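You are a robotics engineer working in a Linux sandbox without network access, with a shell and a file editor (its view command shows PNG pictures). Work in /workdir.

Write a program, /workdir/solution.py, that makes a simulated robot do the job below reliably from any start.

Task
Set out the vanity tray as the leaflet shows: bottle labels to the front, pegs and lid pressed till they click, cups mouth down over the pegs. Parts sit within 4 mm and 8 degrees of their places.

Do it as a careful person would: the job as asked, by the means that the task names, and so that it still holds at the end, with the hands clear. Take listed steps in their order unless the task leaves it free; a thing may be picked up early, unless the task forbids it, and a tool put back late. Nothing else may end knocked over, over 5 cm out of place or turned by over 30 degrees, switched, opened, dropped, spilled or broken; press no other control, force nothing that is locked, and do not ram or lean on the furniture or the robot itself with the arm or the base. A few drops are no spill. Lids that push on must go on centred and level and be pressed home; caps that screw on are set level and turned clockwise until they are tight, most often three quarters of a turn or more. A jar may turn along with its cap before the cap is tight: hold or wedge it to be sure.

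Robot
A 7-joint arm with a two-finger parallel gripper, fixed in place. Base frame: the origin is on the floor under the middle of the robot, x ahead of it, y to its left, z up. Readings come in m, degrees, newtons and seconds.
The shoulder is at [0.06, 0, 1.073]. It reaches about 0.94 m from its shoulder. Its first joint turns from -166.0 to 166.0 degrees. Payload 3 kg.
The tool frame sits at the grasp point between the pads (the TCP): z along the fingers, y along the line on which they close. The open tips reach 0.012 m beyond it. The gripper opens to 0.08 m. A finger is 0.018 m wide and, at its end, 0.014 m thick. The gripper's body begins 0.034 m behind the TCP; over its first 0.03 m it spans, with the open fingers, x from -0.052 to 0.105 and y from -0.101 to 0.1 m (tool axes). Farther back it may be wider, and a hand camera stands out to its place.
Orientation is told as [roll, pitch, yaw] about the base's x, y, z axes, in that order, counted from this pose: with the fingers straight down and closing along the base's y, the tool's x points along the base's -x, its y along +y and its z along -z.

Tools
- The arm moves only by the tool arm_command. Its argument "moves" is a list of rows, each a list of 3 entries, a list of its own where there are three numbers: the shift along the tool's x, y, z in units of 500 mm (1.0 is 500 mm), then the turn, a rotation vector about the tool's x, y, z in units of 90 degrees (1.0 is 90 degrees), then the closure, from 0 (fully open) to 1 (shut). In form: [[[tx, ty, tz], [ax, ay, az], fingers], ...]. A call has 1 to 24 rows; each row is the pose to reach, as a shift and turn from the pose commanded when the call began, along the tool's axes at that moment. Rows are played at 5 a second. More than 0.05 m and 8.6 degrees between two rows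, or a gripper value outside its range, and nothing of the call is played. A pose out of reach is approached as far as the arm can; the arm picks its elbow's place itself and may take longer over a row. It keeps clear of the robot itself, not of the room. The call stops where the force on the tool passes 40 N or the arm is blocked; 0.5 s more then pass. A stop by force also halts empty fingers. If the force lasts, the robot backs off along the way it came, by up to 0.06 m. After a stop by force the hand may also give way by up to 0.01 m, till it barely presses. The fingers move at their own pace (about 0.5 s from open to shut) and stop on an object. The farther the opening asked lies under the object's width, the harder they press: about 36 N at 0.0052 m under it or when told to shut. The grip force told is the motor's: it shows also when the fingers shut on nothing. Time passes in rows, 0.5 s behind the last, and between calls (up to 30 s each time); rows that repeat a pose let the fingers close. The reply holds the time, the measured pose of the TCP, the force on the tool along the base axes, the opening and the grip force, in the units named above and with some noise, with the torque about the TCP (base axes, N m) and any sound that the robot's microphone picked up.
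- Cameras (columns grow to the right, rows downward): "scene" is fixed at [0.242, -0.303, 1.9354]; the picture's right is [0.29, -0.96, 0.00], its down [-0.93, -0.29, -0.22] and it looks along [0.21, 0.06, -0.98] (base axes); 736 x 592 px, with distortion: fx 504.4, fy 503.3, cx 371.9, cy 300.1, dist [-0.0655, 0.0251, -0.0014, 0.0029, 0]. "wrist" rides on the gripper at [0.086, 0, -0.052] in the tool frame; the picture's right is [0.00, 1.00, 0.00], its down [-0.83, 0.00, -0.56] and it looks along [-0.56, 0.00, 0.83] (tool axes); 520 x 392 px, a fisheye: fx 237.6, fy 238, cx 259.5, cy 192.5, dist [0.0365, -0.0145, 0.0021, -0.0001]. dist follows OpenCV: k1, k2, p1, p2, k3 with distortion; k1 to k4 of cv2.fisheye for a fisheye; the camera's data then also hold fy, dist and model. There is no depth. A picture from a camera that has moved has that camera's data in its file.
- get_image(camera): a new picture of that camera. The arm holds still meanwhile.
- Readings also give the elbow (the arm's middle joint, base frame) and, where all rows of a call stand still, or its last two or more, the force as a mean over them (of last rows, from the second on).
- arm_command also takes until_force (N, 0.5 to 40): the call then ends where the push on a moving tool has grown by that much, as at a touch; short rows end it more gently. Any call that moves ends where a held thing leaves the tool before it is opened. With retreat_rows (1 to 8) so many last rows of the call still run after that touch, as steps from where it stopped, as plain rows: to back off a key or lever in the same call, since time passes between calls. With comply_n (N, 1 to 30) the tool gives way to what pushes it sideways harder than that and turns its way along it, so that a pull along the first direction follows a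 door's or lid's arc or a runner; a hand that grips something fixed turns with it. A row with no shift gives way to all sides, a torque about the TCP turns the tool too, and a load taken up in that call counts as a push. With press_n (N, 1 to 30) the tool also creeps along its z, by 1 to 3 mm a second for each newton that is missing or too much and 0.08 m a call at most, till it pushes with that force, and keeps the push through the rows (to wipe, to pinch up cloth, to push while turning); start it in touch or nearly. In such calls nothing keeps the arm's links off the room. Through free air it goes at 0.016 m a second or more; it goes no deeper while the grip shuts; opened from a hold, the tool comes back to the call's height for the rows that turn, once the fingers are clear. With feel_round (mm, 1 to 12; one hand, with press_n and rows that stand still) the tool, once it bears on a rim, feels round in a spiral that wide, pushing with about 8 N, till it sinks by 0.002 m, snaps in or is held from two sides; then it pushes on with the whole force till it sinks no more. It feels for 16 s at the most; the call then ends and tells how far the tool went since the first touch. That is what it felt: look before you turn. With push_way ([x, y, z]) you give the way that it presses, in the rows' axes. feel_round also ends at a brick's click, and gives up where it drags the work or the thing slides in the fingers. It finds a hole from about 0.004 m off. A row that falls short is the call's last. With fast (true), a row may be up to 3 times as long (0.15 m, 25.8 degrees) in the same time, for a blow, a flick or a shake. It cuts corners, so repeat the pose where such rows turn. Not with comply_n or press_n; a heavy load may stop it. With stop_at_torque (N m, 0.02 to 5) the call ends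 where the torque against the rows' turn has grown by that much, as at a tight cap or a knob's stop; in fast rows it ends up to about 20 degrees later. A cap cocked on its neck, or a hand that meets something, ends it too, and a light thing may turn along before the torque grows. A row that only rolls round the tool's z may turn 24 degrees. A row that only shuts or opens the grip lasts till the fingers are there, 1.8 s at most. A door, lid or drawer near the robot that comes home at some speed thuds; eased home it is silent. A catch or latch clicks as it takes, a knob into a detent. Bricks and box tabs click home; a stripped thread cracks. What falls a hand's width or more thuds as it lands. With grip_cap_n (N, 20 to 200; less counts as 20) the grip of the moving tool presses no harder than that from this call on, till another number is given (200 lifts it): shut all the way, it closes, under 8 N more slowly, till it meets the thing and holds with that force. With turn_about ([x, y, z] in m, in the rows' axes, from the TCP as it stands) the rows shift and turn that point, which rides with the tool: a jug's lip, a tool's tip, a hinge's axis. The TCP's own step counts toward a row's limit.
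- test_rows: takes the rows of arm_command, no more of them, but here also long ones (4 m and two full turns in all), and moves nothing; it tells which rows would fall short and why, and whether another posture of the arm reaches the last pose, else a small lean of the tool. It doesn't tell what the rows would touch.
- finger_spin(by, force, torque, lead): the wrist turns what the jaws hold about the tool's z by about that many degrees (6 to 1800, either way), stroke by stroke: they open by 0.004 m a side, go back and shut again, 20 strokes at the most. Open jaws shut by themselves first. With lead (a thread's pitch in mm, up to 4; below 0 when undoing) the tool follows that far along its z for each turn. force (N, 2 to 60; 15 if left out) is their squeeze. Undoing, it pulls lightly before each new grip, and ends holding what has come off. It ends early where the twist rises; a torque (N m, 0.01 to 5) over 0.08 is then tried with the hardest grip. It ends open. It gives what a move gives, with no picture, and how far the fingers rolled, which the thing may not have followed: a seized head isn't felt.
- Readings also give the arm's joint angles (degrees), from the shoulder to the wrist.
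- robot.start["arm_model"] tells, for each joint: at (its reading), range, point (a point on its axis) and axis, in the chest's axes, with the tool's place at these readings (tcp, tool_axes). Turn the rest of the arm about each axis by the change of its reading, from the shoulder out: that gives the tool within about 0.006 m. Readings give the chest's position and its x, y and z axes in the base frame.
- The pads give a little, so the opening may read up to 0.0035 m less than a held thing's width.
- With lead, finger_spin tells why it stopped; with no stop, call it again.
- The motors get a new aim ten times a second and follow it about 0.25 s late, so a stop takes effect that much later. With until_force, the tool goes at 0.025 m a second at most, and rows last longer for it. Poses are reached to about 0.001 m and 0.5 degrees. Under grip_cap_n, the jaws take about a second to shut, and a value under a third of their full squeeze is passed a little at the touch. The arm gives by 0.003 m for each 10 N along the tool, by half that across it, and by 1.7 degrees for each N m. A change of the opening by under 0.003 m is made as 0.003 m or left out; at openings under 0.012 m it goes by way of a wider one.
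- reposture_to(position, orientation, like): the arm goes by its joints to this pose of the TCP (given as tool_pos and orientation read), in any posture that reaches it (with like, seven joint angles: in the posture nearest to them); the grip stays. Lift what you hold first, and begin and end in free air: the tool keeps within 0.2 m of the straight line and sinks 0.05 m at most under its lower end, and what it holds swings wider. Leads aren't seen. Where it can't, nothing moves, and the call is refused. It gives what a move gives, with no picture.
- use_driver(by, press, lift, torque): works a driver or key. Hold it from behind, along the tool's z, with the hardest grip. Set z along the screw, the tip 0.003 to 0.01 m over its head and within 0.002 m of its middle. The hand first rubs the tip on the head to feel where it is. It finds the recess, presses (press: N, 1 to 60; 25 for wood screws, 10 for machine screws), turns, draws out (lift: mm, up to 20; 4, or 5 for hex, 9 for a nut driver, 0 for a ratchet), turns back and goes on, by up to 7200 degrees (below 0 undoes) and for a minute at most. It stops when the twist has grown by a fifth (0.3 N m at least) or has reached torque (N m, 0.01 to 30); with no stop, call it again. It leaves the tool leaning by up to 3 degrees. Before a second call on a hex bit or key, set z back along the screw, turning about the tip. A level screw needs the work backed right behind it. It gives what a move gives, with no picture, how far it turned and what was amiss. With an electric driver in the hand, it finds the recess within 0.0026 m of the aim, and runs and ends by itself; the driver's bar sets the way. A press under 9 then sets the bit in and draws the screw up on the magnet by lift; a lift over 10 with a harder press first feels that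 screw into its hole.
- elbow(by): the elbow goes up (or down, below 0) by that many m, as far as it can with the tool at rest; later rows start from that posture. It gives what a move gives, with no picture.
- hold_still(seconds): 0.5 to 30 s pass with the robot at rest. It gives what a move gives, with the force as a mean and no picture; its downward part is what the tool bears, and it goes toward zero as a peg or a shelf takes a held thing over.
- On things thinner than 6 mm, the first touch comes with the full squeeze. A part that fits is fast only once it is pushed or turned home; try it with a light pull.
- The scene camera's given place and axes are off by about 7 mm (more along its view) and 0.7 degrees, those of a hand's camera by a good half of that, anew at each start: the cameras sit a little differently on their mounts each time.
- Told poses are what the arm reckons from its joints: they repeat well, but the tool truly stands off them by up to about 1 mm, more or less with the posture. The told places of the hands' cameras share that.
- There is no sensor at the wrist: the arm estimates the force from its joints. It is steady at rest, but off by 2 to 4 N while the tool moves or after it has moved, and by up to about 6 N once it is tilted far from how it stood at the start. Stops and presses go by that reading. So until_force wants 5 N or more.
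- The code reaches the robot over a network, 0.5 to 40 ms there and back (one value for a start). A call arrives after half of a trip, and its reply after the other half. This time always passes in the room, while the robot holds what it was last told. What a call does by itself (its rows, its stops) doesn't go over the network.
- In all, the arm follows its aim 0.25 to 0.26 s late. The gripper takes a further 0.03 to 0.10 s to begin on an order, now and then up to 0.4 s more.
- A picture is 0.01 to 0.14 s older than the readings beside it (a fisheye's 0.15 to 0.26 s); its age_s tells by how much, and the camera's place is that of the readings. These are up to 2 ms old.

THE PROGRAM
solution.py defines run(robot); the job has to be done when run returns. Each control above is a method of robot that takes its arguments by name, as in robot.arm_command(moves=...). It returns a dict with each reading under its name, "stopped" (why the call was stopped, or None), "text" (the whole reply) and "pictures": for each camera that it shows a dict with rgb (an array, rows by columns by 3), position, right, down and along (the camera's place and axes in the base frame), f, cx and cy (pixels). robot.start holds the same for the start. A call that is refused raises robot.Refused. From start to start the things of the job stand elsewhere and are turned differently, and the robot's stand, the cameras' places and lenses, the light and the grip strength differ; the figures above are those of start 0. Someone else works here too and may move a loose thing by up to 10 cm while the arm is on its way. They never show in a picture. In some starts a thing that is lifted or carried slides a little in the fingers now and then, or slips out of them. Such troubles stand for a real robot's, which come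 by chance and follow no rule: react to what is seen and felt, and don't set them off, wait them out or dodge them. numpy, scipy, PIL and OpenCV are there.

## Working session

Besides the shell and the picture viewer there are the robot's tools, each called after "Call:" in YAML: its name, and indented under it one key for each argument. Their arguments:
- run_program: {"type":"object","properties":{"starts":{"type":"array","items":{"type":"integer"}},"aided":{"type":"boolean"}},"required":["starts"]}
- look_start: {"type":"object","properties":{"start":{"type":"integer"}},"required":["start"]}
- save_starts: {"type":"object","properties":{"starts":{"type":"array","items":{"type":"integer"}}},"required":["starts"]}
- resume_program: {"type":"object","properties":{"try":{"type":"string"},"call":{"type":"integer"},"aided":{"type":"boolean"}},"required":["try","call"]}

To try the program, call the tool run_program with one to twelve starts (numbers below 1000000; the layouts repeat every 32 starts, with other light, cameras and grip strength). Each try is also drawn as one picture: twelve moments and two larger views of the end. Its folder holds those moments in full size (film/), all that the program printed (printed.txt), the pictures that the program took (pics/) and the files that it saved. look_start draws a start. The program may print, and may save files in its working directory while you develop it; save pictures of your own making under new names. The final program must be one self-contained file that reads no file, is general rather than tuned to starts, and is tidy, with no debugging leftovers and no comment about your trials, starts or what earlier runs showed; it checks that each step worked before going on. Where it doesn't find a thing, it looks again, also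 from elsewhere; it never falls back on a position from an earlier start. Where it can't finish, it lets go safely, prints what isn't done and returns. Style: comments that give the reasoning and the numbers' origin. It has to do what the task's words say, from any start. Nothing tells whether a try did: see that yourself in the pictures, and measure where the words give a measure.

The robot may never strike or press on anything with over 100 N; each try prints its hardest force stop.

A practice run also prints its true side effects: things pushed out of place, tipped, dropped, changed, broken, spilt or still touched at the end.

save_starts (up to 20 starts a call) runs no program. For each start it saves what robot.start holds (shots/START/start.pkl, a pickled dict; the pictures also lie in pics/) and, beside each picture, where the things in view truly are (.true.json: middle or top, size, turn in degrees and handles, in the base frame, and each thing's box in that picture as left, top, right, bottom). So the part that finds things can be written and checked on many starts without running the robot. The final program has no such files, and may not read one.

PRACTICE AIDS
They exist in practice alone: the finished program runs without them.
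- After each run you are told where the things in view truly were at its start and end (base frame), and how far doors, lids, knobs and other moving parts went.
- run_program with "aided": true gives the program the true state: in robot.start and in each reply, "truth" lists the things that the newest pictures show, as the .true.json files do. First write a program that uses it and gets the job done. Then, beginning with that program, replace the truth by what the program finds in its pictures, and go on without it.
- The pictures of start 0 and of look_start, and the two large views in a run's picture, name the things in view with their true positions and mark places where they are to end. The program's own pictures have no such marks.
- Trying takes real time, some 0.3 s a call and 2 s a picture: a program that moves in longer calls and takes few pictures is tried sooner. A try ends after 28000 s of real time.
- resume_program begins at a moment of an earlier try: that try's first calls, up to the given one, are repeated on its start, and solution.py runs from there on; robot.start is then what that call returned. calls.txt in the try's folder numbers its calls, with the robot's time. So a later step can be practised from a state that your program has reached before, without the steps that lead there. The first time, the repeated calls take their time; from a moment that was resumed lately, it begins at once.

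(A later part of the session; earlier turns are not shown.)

View /workdir/tmp/m2.png

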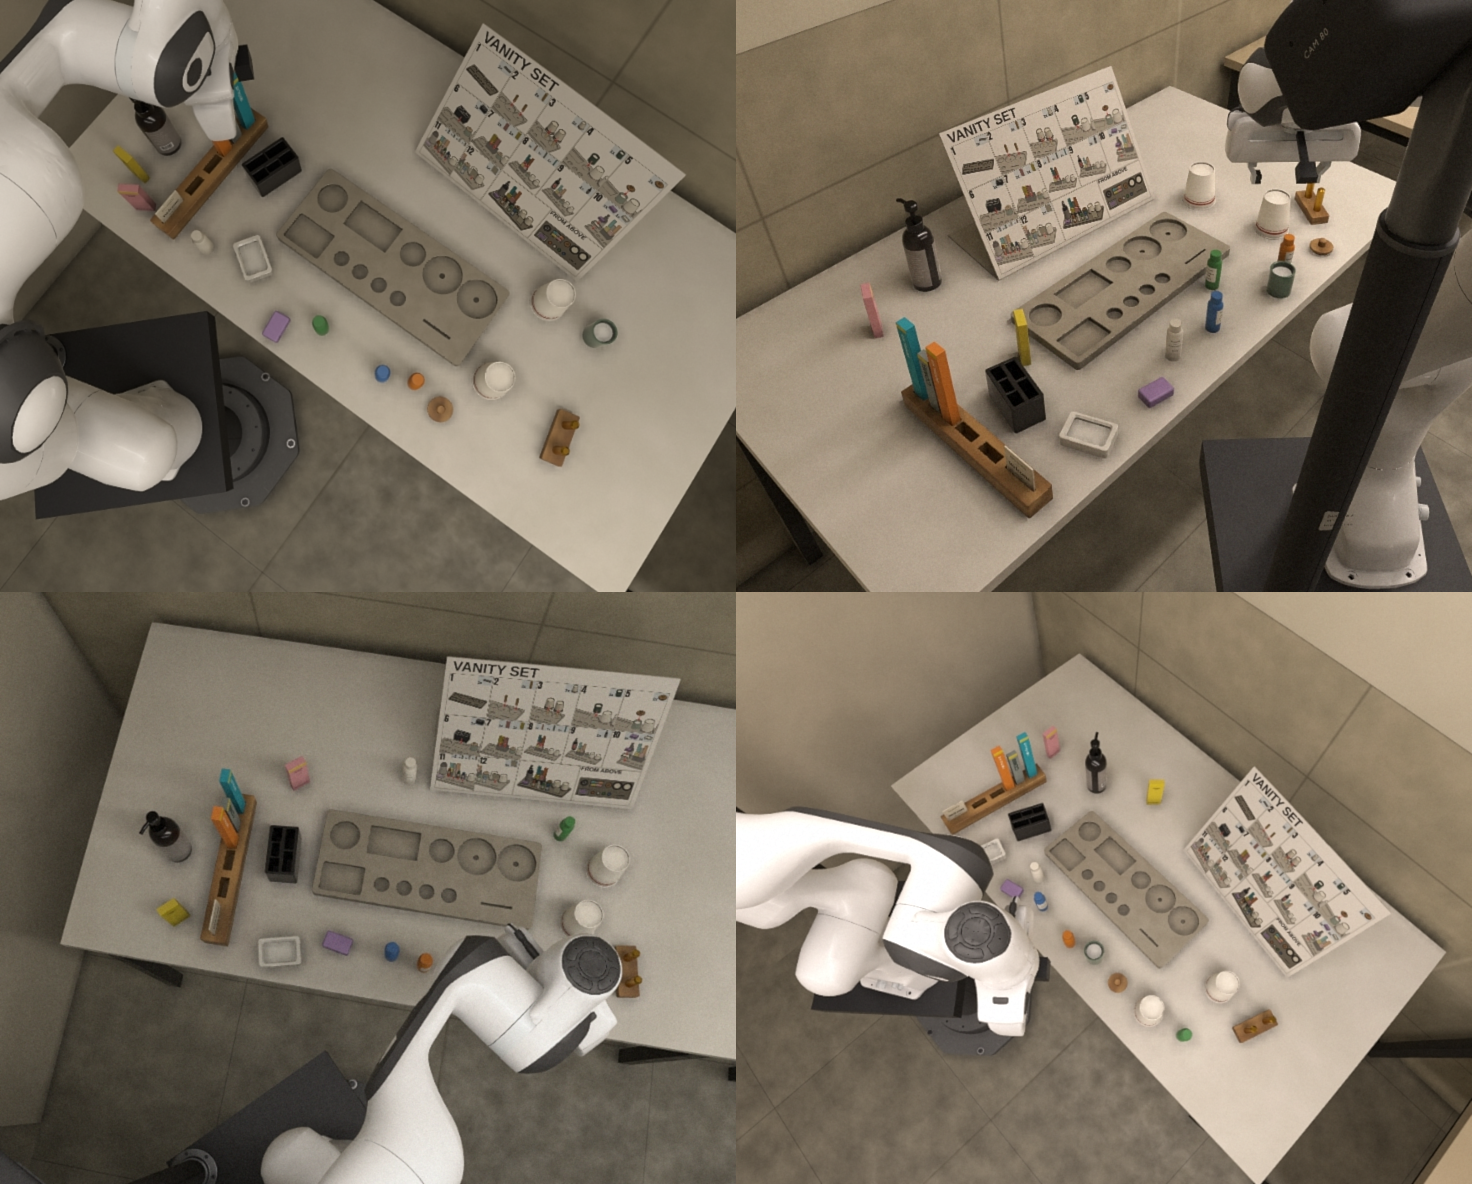

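View /workdir/tmp/m3.png

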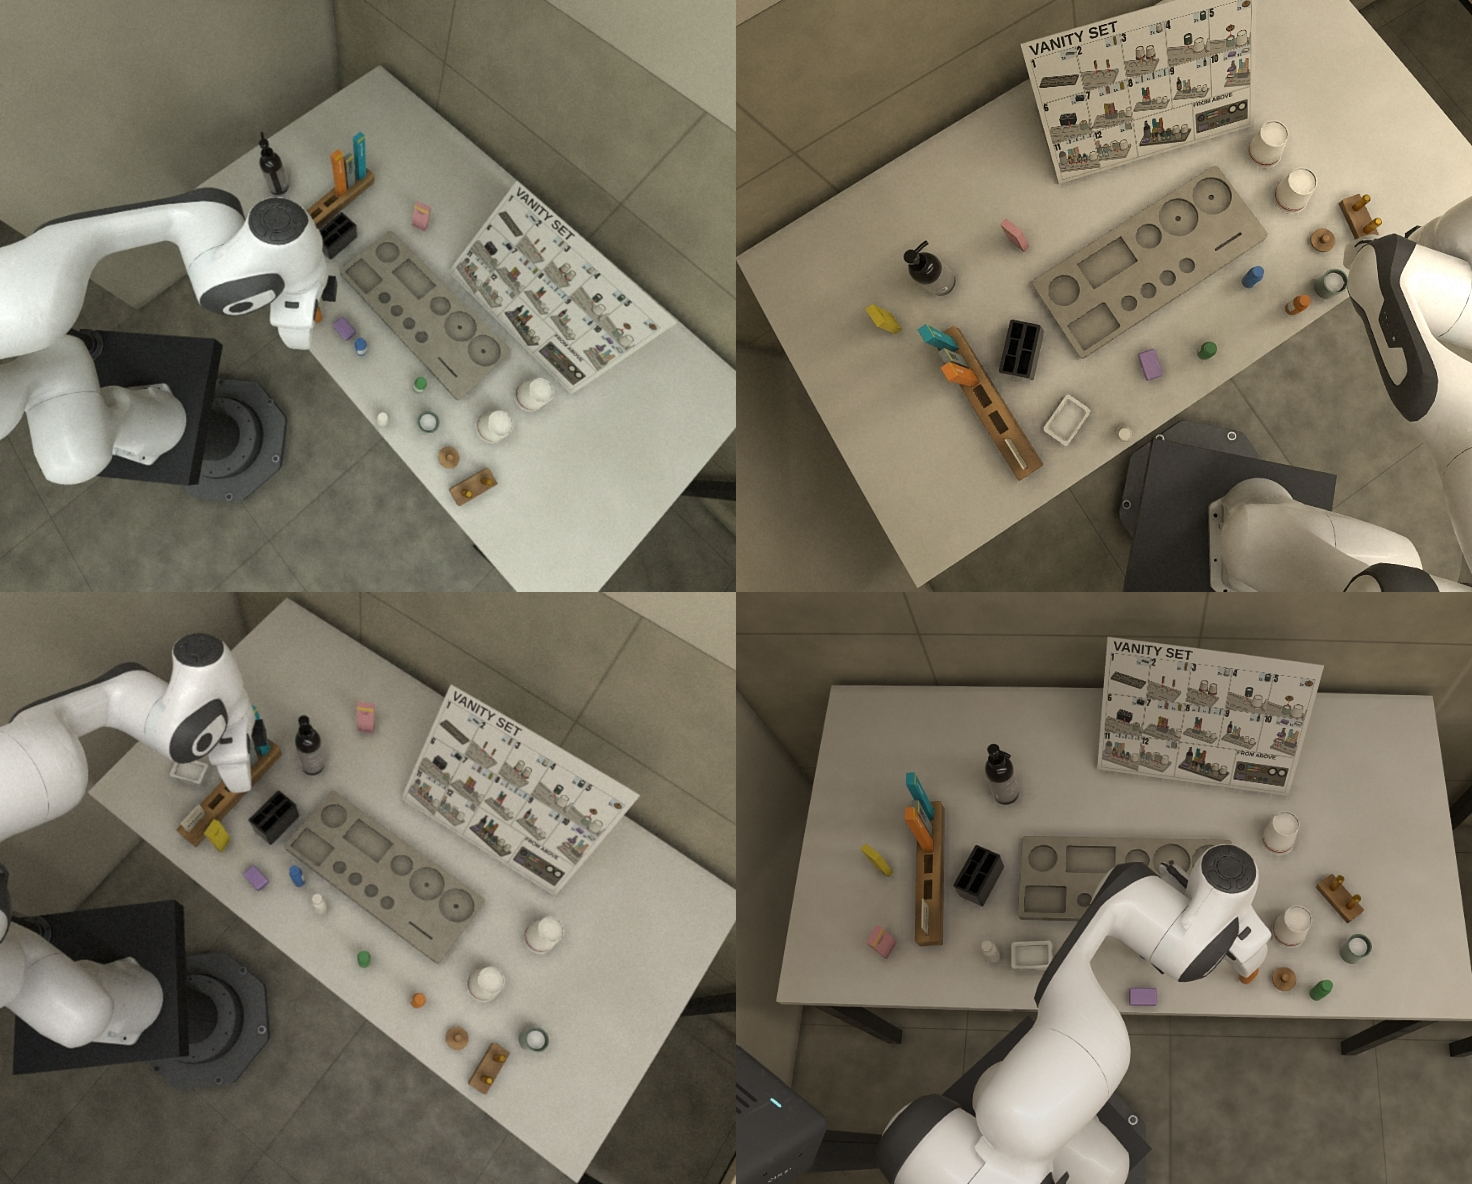

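```bash
cd /workdir; mkdir -p dev; cat > dev/cam.py <<'EOF'
import numpy as np, cv2, json
class Cam:
    def __init__(s, d):
        s.pos=np.array(d['position'],float)
        R=np.array([d['right'],d['down'],d['along']],float).T
        u,_,vt=np.linalg.svd(R); s.R=u@vt
        s.fx=d['f']; s.fy=d.get('fy',d['f']); s.cx=d['cx']; s.cy=d['cy']; s.dist=np.array(d['dist'],float); s.fish=d['model']=='fisheye'
        s.rgb=d.get('rgb')
    def project(s,P):
        q=(np.asarray(P,float)-s.pos)@s.R
        x,y,z=q[...,0],q[...,1],q[...,2]
        if s.fish:
            r=np.hypot(x,y)+1e-12; t=np.arctan2(r,z); t2=t*t; k=s.dist
            d=t*(1+t2*(k[0]+t2*(k[1]+t2*(k[2]+t2*k[3]))))
            a,b=x*d/r,y*d/r
        else:
            x=x/z;y=y/z;r2=x*x+y*y;k1,k2,p1,p2,k3=s.dist
            g=1+r2*(k1+r2*(k2+r2*k3))
            a=x*g+2*p1*x*y+p2*(r2+2*x*x); b=y*g+p1*(r2+2*y*y)+2*p2*x*y
        return np.stack([a*s.fx+s.cx,b*s.fy+s.cy],-1)
    def rays(s,uv):
        uv=np.asarray(uv,float); a=(uv[...,0]-s.cx)/s.fx; b=(uv[...,1]-s.cy)/s.fy
        if s.fish:
            d=np.hypot(a,b)+1e-12; t=d.copy(); k=s.dist
            for _ in range(8):
                t2=t*t; t=d/(1+t2*(k[0]+t2*(k[1]+t2*(k[2]+t2*k[3]))))
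            v=np.stack([a/d*np.sin(t),b/d*np.sin(t),np.cos(t)],-1)
        else:
            x,y=a.copy(),b.copy();k1,k2,p1,p2,k3=s.dist
            for _ in range(8):
                r2=x*x+y*y; g=1+r2*(k1+r2*(k2+r2*k3))
                x,y=(a-2*p1*x*y-p2*(r2+2*x*x))/g,(b-p1*(r2+2*y*y)-2*p2*x*y)/g
            v=np.stack([x,y,np.ones_like(x)],-1); v/=np.linalg.norm(v,axis=-1,keepdims=True)
        return v@s.R.T
    def onz(s,uv,z):
        v=s.rays(uv); return s.pos+v*((z-s.pos[2])/v[...,2])[...,None]
def load(png):
    d=json.load(open(png[:-4]+'.json')); d['rgb']=cv2.imread(png)[:,:,::-1].copy(); return Cam(d)
EOF
python3 -c "
import sys; sys.path.insert(0,'dev')
from cam import *
c=load('shots/0/pics/000_scene.png')
print(c.onz([[372,213],[541,233]],0.74))
for z in (0.9,0.95,1.0): print(c.onz([[381,97],[581,122]],z))
print('tray',c.onz([[302,221],[481,265],[466,340],[284,289]],0.755))
print('table',c.onz([[188,55],[689,187],[643,474],[81,305]],0.74))
print('pegs',c.onz([[547,342]],0.76),'jar',c.onz([[584,362]],0.78),'lid',c.onz([[471,392]],0.75))
import json,glob
for i in range(22):
    t=json.load(open(f'shots/{i}/pics/000_scene.true.json'))['things']
    print(i,len(t),set(x['foot_top_z'][0] for x in t), set(x['name'] for x in t)-set(x['name'] for x in json.load(open('shots/0/pics/000_scene.true.json'))['things']), set(tuple(x['size']) for x in t)-set(tuple(x['size']) for x in json.load(open('shots/0/pics/000_scene.true.json'))['things']))
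    import pickle
    s=pickle.load(open(f'shots/{i}/start.pkl','rb')); print('   ',s['chest position'],s['tool_pos'],s['joint angles'])
"
```

```text
[[ 0.71460786 -0.15770409  0.74      ]
 [ 0.78904062 -0.57977257  0.74      ]]
[[ 0.93547227 -0.11123908  0.9       ]
 [ 1.01157525 -0.57278078  0.9       ]]
[[ 0.90198414 -0.12049932  0.95      ]
 [ 0.97441207 -0.55975292  0.95      ]]
[[ 0.86849601 -0.12975955  1.        ]
 [ 0.93724888 -0.54672507  1.        ]]
tray [[ 0.63729622  0.00123766  0.755     ]
 [ 0.6573168  -0.4536343   0.755     ]
 [ 0.46778558 -0.46576905  0.755     ]
 [ 0.45878325 -0.01383758  0.755     ]]
table [[ 1.01862229  0.47573772  0.74      ]
 [ 1.03087625 -0.92561809  0.74      ]
 [ 0.28799578 -0.93941333  0.74      ]
 [ 0.27306552  0.46301452  0.74      ]]
pegs [[ 0.51806438 -0.64969933  0.76      ]] jar [[ 0.49288667 -0.73687803  0.78      ]] lid [[ 0.35407094 -0.50906324  0.75      ]]
0 16 {0.74, 0.745} set() set()
    [0.0001, -0.0001, 1.0729] [0.146, -0.449, 1.0967] [-77.0, -16.7, -2.0, 132.9, -0.6, 63.8, -78.6]
1 16 {0.74, 0.745} set() set()
    [0.0001, -0.0001, 1.073] [0.477, -0.0525, 1.0105] [-5.9, -17.4, -1.3, 147.1, -0.5, 50.3, -6.8]
2 16 {0.74, 0.745} set() set()
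    [0.0, 0.0001, 1.0733] [0.4178, 0.3542, 1.0015] [43.5, -2.6, 1.2, 132.6, 0.1, 49.9, 44.6]
3 16 {0.74, 0.745} set() set()
    [-0.0001, 0.0001, 1.073] [0.4564, -0.1649, 1.0756] [-2.0, -21.9, -19.2, 139.7, -8.1, 61.3, -16.0]
4 16 {0.74, 0.745} set() set()
    [-0.0, -0.0002, 1.073] [0.489, -0.0034, 1.0617] [-0.1, -19.8, -0.3, 141.2, -0.1, 58.7, -0.4]
5 16 {0.74, 0.745} set() set()
    [-0.0001, -0.0001, 1.073] [0.5071, -0.0843, 1.0891] [-9.1, -16.8, -1.5, 134.1, -0.5, 62.6, -10.3]
6 16 {0.74, 0.745} set() set()
    [-0.0001, -0.0, 1.0731] [0.4119, -0.055, 1.0818] [-8.0, -35.1, -0.9, 150.5, -0.6, 64.6, -8.5]
7 16 {0.74, 0.745} set() set()
    [0.0001, -0.0, 1.073] [0.2532, 0.4576, 1.0109] [65.3, -4.4, 1.7, 133.2, 0.2, 51.2, 66.9]
8 16 {0.74, 0.745} set() set()
    [-0.0002, -0.0, 1.0728] [0.3024, 0.4563, 1.099] [60.8, -6.5, 1.2, 121.9, 0.1, 64.5, 61.9]
9 16 {0.74, 0.745} set() set()
    [-0.0, 0.0002, 1.0732] [0.4478, 0.0758, 1.0498] [9.9, -25.4, 1.1, 147.9, 0.5, 57.5, 10.5]
10 16 {0.74, 0.745} set() set()
    [-0.0001, 0.0001, 1.073] [0.4728, 0.074, 1.0866] [8.6, -23.0, 1.4, 140.3, 0.6, 62.7, 9.6]
11 16 {0.74, 0.745} set() set()
    [-0.0001, 0.0001, 1.0731] [0.3907, -0.0821, 1.0897] [-12.6, -38.6, -1.2, 151.7, -0.8, 66.9, -13.3]
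12 16 {0.74, 0.745} set() set()
    [-0.0002, 0.0, 1.0728] [0.4478, 0.2201, 1.061] [28.9, -16.8, 0.6, 138.5, 0.2, 58.4, 29.3]
13 16 {0.74, 0.745} set() set()
    [-0.0002, 0.0001, 1.0731] [0.4774, -0.0861, 1.0072] [-0.4, -16.3, -11.3, 146.3, -4.0, 49.9, -8.5]
14 16 {0.74, 0.745} set() set()
    [-0.0003, 0.0, 1.0729] [0.3929, 0.3988, 1.0125] [49.5, -0.9, 0.6, 128.8, 0.0, 52.1, 50.1]
15 16 {0.74, 0.745} set() set()
    [-0.0, -0.0, 1.0731] [0.4376, 0.0574, 1.0678] [8.0, -29.1, 0.6, 148.2, 0.3, 61.0, 8.4]
16 16 {0.74, 0.745} set() set()
    [0.0002, -0.0001, 1.0729] [0.2557, 0.4243, 1.0449] [64.6, -12.0, 0.6, 136.2, 0.1, 55.8, 65.1]
17 16 {0.74, 0.745} set() set()
    [0.0001, -0.0, 1.0731] [0.4851, 0.017, 1.0258] [1.6, -17.9, 0.7, 145.1, 0.3, 52.7, 1.9]
18 16 {0.74, 0.745} set() set()
    [-0.0, 0.0001, 1.073] [0.4987, -0.0873, 1.0114] [3.8, -13.2, -14.9, 142.3, -4.3, 50.6, -8.0]
19 16 {0.74, 0.745} set() set()
    [0.0, 0.0001, 1.0731] [0.3898, 0.3442, 1.046] [45.8, -10.4, 0.4, 134.3, 0.1, 56.1, 46.1]
20 16 {0.74, 0.745} set() set()
    [0.0, 0.0002, 1.0731] [0.1838, 0.3719, 1.0665] [70.2, -27.1, 1.3, 146.8, 0.7, 60.4, 71.0]
21 16 {0.74, 0.745} set() set()
    [-0.0001, -0.0002, 1.073] [0.4749, -0.0465, 1.0114] [-5.2, -18.0, -1.2, 147.5, -0.5, 50.5, -6.1]
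```

```bash
cd /workdir; cat > dev/explore_lib.py <<'EOF'
import numpy as np, cv2, json, pickle, time
from scipy.spatial.transform import Rotation as Rot
R0=np.diag([-1.,1.,-1.])
def rot(rpy): return Rot.from_euler('xyz',rpy,degrees=True).as_matrix()@R0
class Arm:
    def __init__(s,robot):
        s.r=robot; s.last=robot.start; s.p=np.array(s.last['tool_pos']); s.R=rot(s.last['orientation']); s.g=1-s.last['width']/0.08; s.g=min(1,max(0,s.g)); s.n=0
    def go(s,p=None,R=None,g=None,step=0.04,hold=1,verbose=False,**kw):
        p=s.p if p is None else np.array(p,float); R=s.R if R is None else R; g=s.g if g is None else g
        while True:
            d=s.R.T@(p-s.p); rv=Rot.from_matrix(s.R.T@R).as_rotvec(degrees=True)
            n=max(1,int(np.ceil(max(np.linalg.norm(d)/step,np.linalg.norm(rv)/8))))
            m=min(n,24-hold)
            rows=[[list(d*k/n/0.5),list(rv*k/n/90),g] for k in range(1,m+1)]
            if m==n: rows+=[rows[-1]]*hold
            s.last=s.r.arm_command(moves=rows,**kw)
            if verbose or s.last['stopped']: print(s.last['text'])
            s.g=g
            if s.last['stopped']:
                s.p=np.array(s.last['tool_pos']); s.R=rot(s.last['orientation']); return s.last
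            s.p=s.p+s.R@d*m/n; s.R=s.R@Rot.from_rotvec(rv*m/n,degrees=True).as_matrix()
            if m==n:
                print('err',np.round((np.array(s.last['tool_pos'])-s.p)*1000,1),np.round(Rot.from_matrix(rot(s.last['orientation'])@s.R.T).as_rotvec(degrees=True),2),s.last['joint angles'],s.last['clock'],list(s.last['pictures']))
                return s.last
    def pic(s,cam='wrist'):
        r=s.r.get_image(camera=cam); return r['pictures'][cam]
CAMP=np.array([0.086,0,-0.052])
EOF
cat dev/explore_lib.py > solution.py; cat >> solution.py <<'EOF'
def run(robot):
    a=Arm(robot)
    print(robot.start.get('truth'))
    print([x for x in dir(robot) if not x.startswith('_')])
    a.go([0.45,-0.35,1.1],rot([0,0,0]),verbose=True)
    r=robot.get_image(camera='wrist'); print(r['text']); print(r.keys())
    b0=np.array([0.7146,-0.1577,0.74]); b1=np.array([0.789,-0.5798,0.74]); t0=np.array([0.878,-0.127,0.985])
    ex=(b1-b0)/np.linalg.norm(b1-b0); ey=t0-b0; ey-=ex*(ex@ey); ey/=np.linalg.norm(ey); n=np.cross(ex,ey)
    print(n)
    yaw=np.degrees(np.arctan2(-n[1],-n[0]))
    R=rot([0,-35,yaw])
    for u,v,d in [(0.21,0.2,0.27),(0.07,0.25,0.15),(0.21,0.25,0.15),(0.35,0.25,0.15),(0.35,0.16,0.15),(0.21,0.16,0.15),(0.07,0.16,0.15),(0.07,0.085,0.15),(0.21,0.085,0.15),(0.35,0.085,0.15)]:
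        c=b0+ex*u+ey*v+n*d
        a.go(c-R@CAMP,R,hold=2); a.pic()
    a.go(a.p+[-0.1,0,0.15])
    R=rot([0,0,0])
    for x,y,z in [(0.55,-0.35,1.0),(0.58,-0.12,1.0),(0.5,-0.65,1.0),(0.42,-0.45,0.95),(0.42,-0.2,0.95),(0.45,0.0,1.02),(0.45,0.15,1.02)]:
        a.go([x,y,z],R,hold=2); a.pic()
    a.pic('scene')
EOF
```

```text
(no output)
```

Call:
run_program:
  starts: [0]
  aided: true

```text
start 0: the program ran to its end; ended at 38 s after 38 calls; force stops 0; side effects: none; picture: runs/004_start0/film.png
truly, at the start (base frame, m): hand wash dispenser middle [0.822, -0.07, 0.835], turned 38.0 degrees; amenity caddy middle [0.399, 0.023, 0.771], turned 1.0 degrees; shower cap carton middle [0.369, 0.271, 0.79], turned -90.0 degrees; cotton bud carton middle [0.351, -0.246, 0.79], turned 107.0 degrees; teal dental kit middle [0.62, 0.16, 0.84], turned 0.0 degrees; comb carton middle [0.58, 0.16, 0.82], turned 0.0 degrees; orange dental kit middle [0.546, 0.16, 0.84], turned 0.0 degrees; welcome sign middle [0.383, 0.159, 0.785], turned 0.0 degrees; rinse cup middle [0.461, -0.554, 0.782], turned 105.0 degrees; rinse cup middle [0.647, -0.588, 0.782], turned -101.0 degrees; shampoo miniature middle [0.414, -0.238, 0.781], turned -107.0 degrees; conditioner miniature middle [0.308, -0.427, 0.781], turned 100.0 degrees; shower gel miniature middle [0.427, -0.67, 0.781], turned 20.0 degrees; body lotion miniature middle [0.403, -0.399, 0.781], turned -169.0 degrees; china soap dish middle [0.56, 0.312, 0.751], turned -91.0 degrees; lavender soap middle [0.324, -0.078, 0.75], turned 82.0 degrees
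truly, at the end (base frame, m): hand wash dispenser middle [0.822, -0.07, 0.835], turned 38.0 degrees; amenity caddy middle [0.399, 0.023, 0.771], turned 1.0 degrees; shower cap carton middle [0.369, 0.271, 0.79], turned -90.0 degrees; cotton bud carton middle [0.351, -0.246, 0.79], turned 107.0 degrees; teal dental kit middle [0.62, 0.16, 0.84], turned 0.0 degrees; comb carton middle [0.58, 0.16, 0.82], turned 0.0 degrees; orange dental kit middle [0.546, 0.16, 0.84], turned 0.0 degrees; welcome sign middle [0.383, 0.159, 0.785], turned 0.0 degrees; rinse cup middle [0.461, -0.554, 0.782], turned 105.0 degrees; rinse cup middle [0.647, -0.588, 0.782], turned -101.0 degrees; shampoo miniature middle [0.414, -0.238, 0.781], turned -107.0 degrees; conditioner miniature middle [0.308, -0.427, 0.781], turned 100.0 degrees; shower gel miniature middle [0.427, -0.67, 0.781], turned 20.0 degrees; body lotion miniature middle [0.403, -0.399, 0.781], turned -169.0 degrees; china soap dish middle [0.56, 0.312, 0.751], turned -91.0 degrees; lavender soap middle [0.324, -0.078, 0.75], turned 82.0 degrees
lt': 0, 'foot_top_z': [0.74, 0.762]}, {'name': 'lavender soap', 'centre': [0.324, -0.078, 0.75], 'size': [0.054, 0.034, 0.02], 'yaw': 82.0, 'tilt': 0, 'foot_top_z': [0.74, 0.76]}]
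['Refused', 'start']
clock: 2.4
tool_pos: [0.4504, -0.3502, 1.0999]
orientation: [0.0, 0.1, 0.0]
ft_force: [1.0, -1.2, -1.0]
moment: [0.07, 0.15, -0.09]
width: 0.08
gripper_force: 0.1
joint angles: [-58.7, -5.4, 16.3, 120.2, 1.6, 65.0, -43.1]
elbow: [0.1049, -0.0301, 1.3951]
joints allow a turn about the tool's z of: [160.0, -160.0]
chest position: [0.0001, -0.0001, 1.0729]
chest axes: [[1.0, 0.0001, 0.0], [-0.0001, 1.0, 0.0], [0.0, 0.0, 1.0]]
err [ 0.4 -0.2 -0.1] [0.  0.1 0. ] [-58.7, -5.4, 16.3, 120.2, 1.6, 65.0, -43.1] 2.4 []
taken
dict_keys(['stopped', 'text', 'taken', 'truth', 'pictures'])
[-0.81491604 -0.14363836  0.56149787]
err [-0.4 -0.4  0.1] [0.08 0.01 0.06] [-53.8, 31.7, 27.9, 88.8, 14.9, 37.0, -52.9] 5.0 []
err [ 0.1 -0.4 -0.5] [0.08 0.01 0.06] [-33.5, 37.6, 22.1, 83.6, 6.3, 29.9, -34.0] 7.0 []
err [ 0.3 -0.8 -0.2] [0.08 0.01 0.06] [-35.7, 57.9, 20.4, 46.8, 5.3, 48.9, -41.4] 8.7 []
err [-20.9 118.9   0.7] [ 0.02 -0.1   0.1 ] [-33.4, 67.4, 19.8, 28.7, 4.3, 57.3, -41.6] 9.6 []
err [-21.4 118.9   0. ] [ 0.02 -0.1   0.  ] [-43.5, 52.7, 23.0, 67.9, 9.0, 35.5, -49.6] 11.3 []
err [-21.  119.1  -0.7] [ 0. -0.  0.] [-40.9, 37.7, 26.1, 96.2, 9.6, 19.3, -42.2] 13.0 []
err [-21.4 118.8   0.2] [ 0.  -0.   0.1] [-29.9, 28.1, 23.7, 112.0, 9.6, 9.1, -31.0] 14.7 []
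err [-21.1 119.3  -0.3] [ 0.1  -0.08  0.06] [-36.0, 31.3, 28.6, 120.4, 10.9, -0.9, -36.2] 16.1 []
err [-21.3 118.7   0. ] [0.08 0.01 0.16] [-48.6, 40.3, 31.5, 105.4, 7.4, 10.3, -45.6] 17.8 []
err [-21.5 118.8  -0.2] [0.08 0.01 0.06] [-52.1, 53.1, 29.7, 80.4, 4.9, 25.9, -52.4] 19.6 []
err [-21.2 119.   -0.6] [ 0. -0.  0.] [-69.4, 26.8, 39.7, 101.6, 14.8, 32.9, -57.5] 21.3 []
err [-21.  119.2   0.2] [-0.3  0.1 -0.1] [-59.8, 0.8, 33.7, 128.9, -0.9, 50.4, -25.5] 23.4 []
err [-20.9 119.3  -0.2] [-0.2  0.1 -0.1] [-44.4, -4.3, 44.1, 133.4, 3.6, 49.8, -2.6] 25.6 []
err [-21.1 118.8  -0.2] [-0.   0.1  0. ] [-69.7, 27.6, 21.5, 92.8, -11.2, 61.8, -45.1] 29.3 []
err [-21.6 118.5  -0.4] [-0.1  0.1  0. ] [-71.6, -2.3, 27.3, 141.0, 1.5, 41.1, -45.5] 31.4 []
err [-20.9 119.    0.3] [-0.1  0.1  0. ] [-49.7, -29.6, 40.4, 162.0, 26.9, 44.7, -33.0] 33.8 []
err [-20.9 119.7   0. ] [-0.1  0.1  0. ] [-35.9, -38.7, 52.0, 149.7, 34.1, 61.4, -8.9] 35.9 []
err [-21.3 119.   -0.7] [-0.   0.1  0. ] [-37.1, -34.5, 68.9, 137.8, 36.8, 61.8, 8.3] 37.6 []
```

```bash
cd /workdir; ls runs/004_start0 runs/004_start0/pics; head -c 1500 runs/004_start0/calls.txt; cat > dev/rect.py <<'EOF'
import sys,glob; sys.path.insert(0,'dev')
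from cam import *
b0=np.array([0.7146,-0.1577,0.74]); b1=np.array([0.789,-0.5798,0.74]); t0=np.array([0.878,-0.127,0.985])
ex=(b1-b0)/np.linalg.norm(b1-b0); ey=t0-b0; ey-=ex*(ex@ey); ey/=np.linalg.norm(ey)
def rect(f,u0,u1,v0,v1,s):
    c=load(f); U,V=np.meshgrid(np.arange(u0,u1,1/s),np.arange(v1,v0,-1/s))
    uv=c.project(b0+U[...,None]*ex+V[...,None]*ey).astype(np.float32)
    return cv2.remap(c.rgb[:,:,::-1],uv[...,0],uv[...,1],cv2.INTER_CUBIC)
if __name__=='__main__':
    fs=sorted(glob.glob('runs/004_start0/pics/*wrist.png'))
    print(fs)
    cv2.imwrite('tmp/a.png',rect(fs[2],-0.02,0.45,-0.02,0.32,3000))
EOF
python3 dev/rect.py
```

```text
runs/004_start0:
calls.txt
film
film.png
pics
printed.txt
solution.py

runs/004_start0/pics:
000_scene.json
000_scene.png
000_wrist.json
000_wrist.png
002_wrist.json
002_wrist.png
005_wrist.json
005_wrist.png
007_wrist.json
007_wrist.png
009_wrist.json
009_wrist.png
011_wrist.json
011_wrist.png
014_wrist.json
014_wrist.png
016_wrist.json
016_wrist.png
018_wrist.json
018_wrist.png
020_wrist.json
020_wrist.png
023_wrist.json
023_wrist.png
025_wrist.json
025_wrist.png
029_wrist.json
029_wrist.png
031_wrist.json
031_wrist.png
034_wrist.json
034_wrist.png
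036_wrist.json
036_wrist.png
038_wrist.json
038_wrist.png
041_wrist.json
041_wrist.png
043_wrist.json
043_wrist.png
044_scene.json
044_scene.png
1 2.4 s arm_command
2 2.4 s get_image
3 5.0 s arm_command
4 5.0 s get_image
5 7.0 s arm_command
6 7.0 s get_image
7 8.7 s arm_command
8 8.7 s get_image
9 9.6 s arm_command
10 9.6 s get_image
11 11.3 s arm_command
12 11.3 s get_image
13 13.0 s arm_command
14 13.0 s get_image
15 14.7 s arm_command
16 14.8 s get_image
17 16.1 s arm_command
18 16.1 s get_image
19 17.8 s arm_command
20 17.8 s get_image
21 19.6 s arm_command
22 19.6 s get_image
23 21.3 s arm_command
24 23.4 s arm_command
25 23.4 s get_image
26 25.6 s arm_command
27 25.6 s get_image
28 29.3 s arm_command
29 29.3 s get_image
30 31.4 s arm_command
31 31.4 s get_image
32 33.8 s arm_command
33 33.8 s get_image
34 35.9 s arm_command
35 35.9 s get_image
36 37.6 s arm_command
37 37.6 s get_image
38 37.6 s get_image
['runs/004_start0/pics/000_wrist.png', 'runs/004_start0/pics/002_wrist.png', 'runs/004_start0/pics/005_wrist.png', 'runs/004_start0/pics/007_wrist.png', 'runs/004_start0/pics/009_wrist.png', 'runs/004_start0/pics/011_wrist.png', 'runs/004_start0/pics/014_wrist.png', 'runs/004_start0/pics/016_wrist.png', 'runs/004_start0/pics/018_wrist.png', 'runs/004_start0/pics/020_wrist.png', 'runs/004_start0/pics/023_wrist.png', 'runs/004_start0/pics/025_wrist.png', 'runs/004_start0/pics/029_wrist.png', 'runs/004_start0/pics/031_wrist.png', 'runs/004_start0/pics/034_wrist.png', 'runs/004_start0/pics/036_wrist.png', 'runs/004_start0/pics/038_wrist.png', 'runs/004_start0/pics/041_wrist.png', 'runs/004_start0/pics/043_wrist.png']
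```

View /workdir/tmp/a.png

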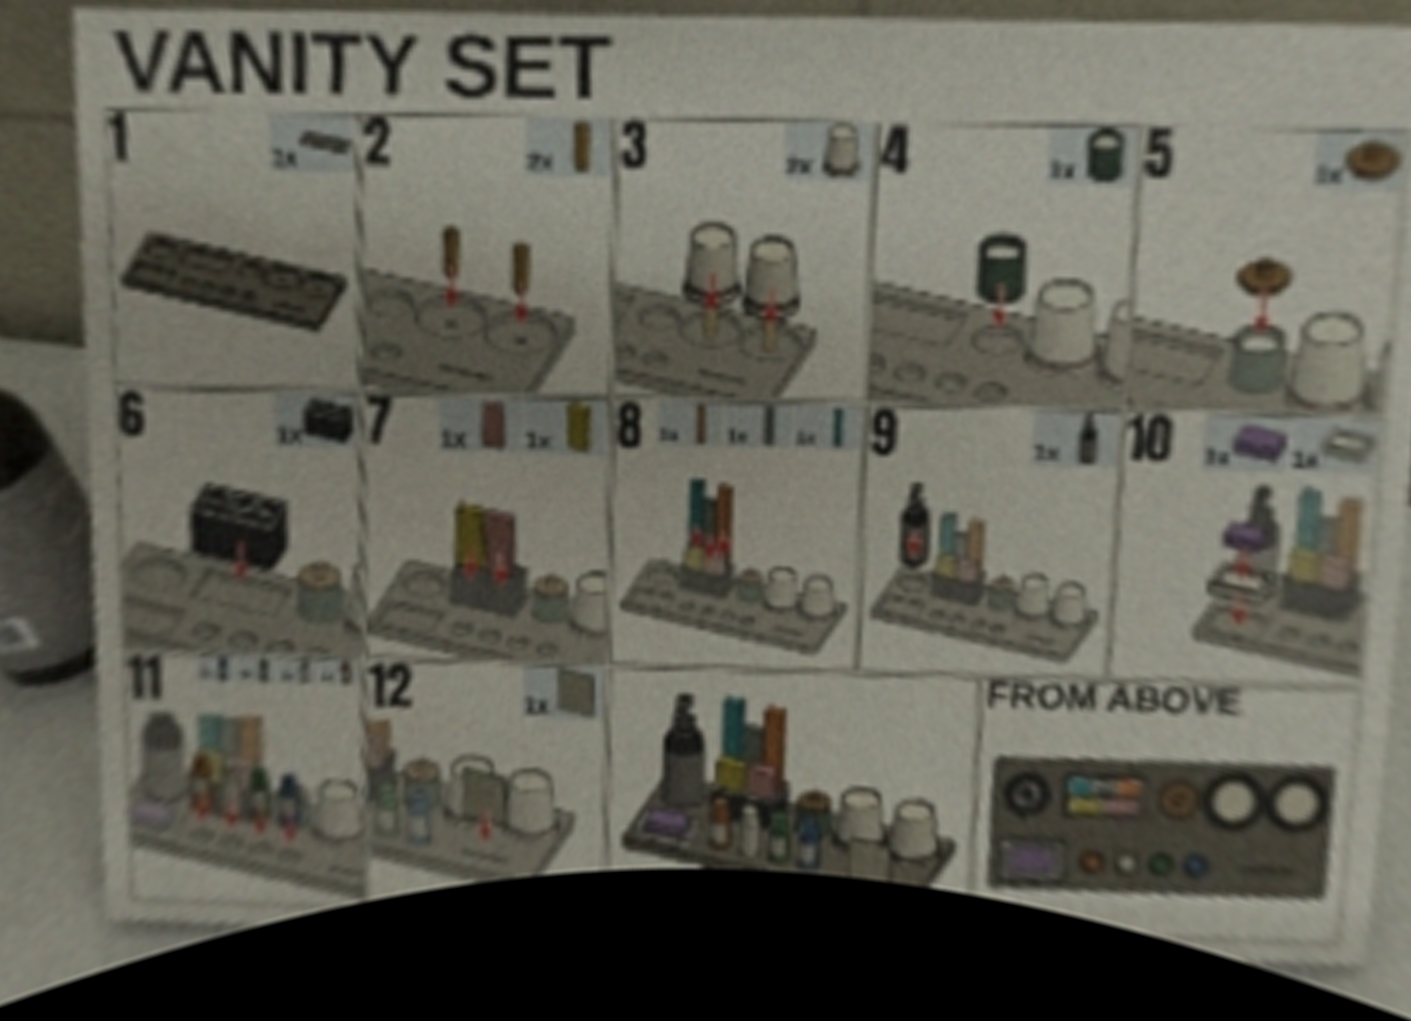

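```bash
cd /workdir; python3 -c "
import sys; sys.path.insert(0,'dev')
from rect import *
p='runs/004_start0/pics/'
a=rect(p+'025_wrist.png',0.17,0.43,0.0,0.11,5500)
b=rect(p+'023_wrist.png',0.0,0.26,0.0,0.11,5500)
w=min(a.shape[1],b.shape[1])
cv2.imwrite('tmp/a.png',np.clip(np.vstack([a[:,:w],b[:,:w]])*1.5,0,255))
ims=[cv2.imread(p+f'{n:03d}_wrist.png') for n in (29,31,34,36,38,41)]
cv2.imwrite('tmp/b.png',np.clip(np.vstack([np.hstack(ims[:3]),np.hstack(ims[3:])])*1.3,0,255))
"
```

```text
[ WARN:0@0.241] global loadsave.cpp:1063 imwrite_ Unsupported depth image for selected encoder is fallbacked to CV_8U.
```

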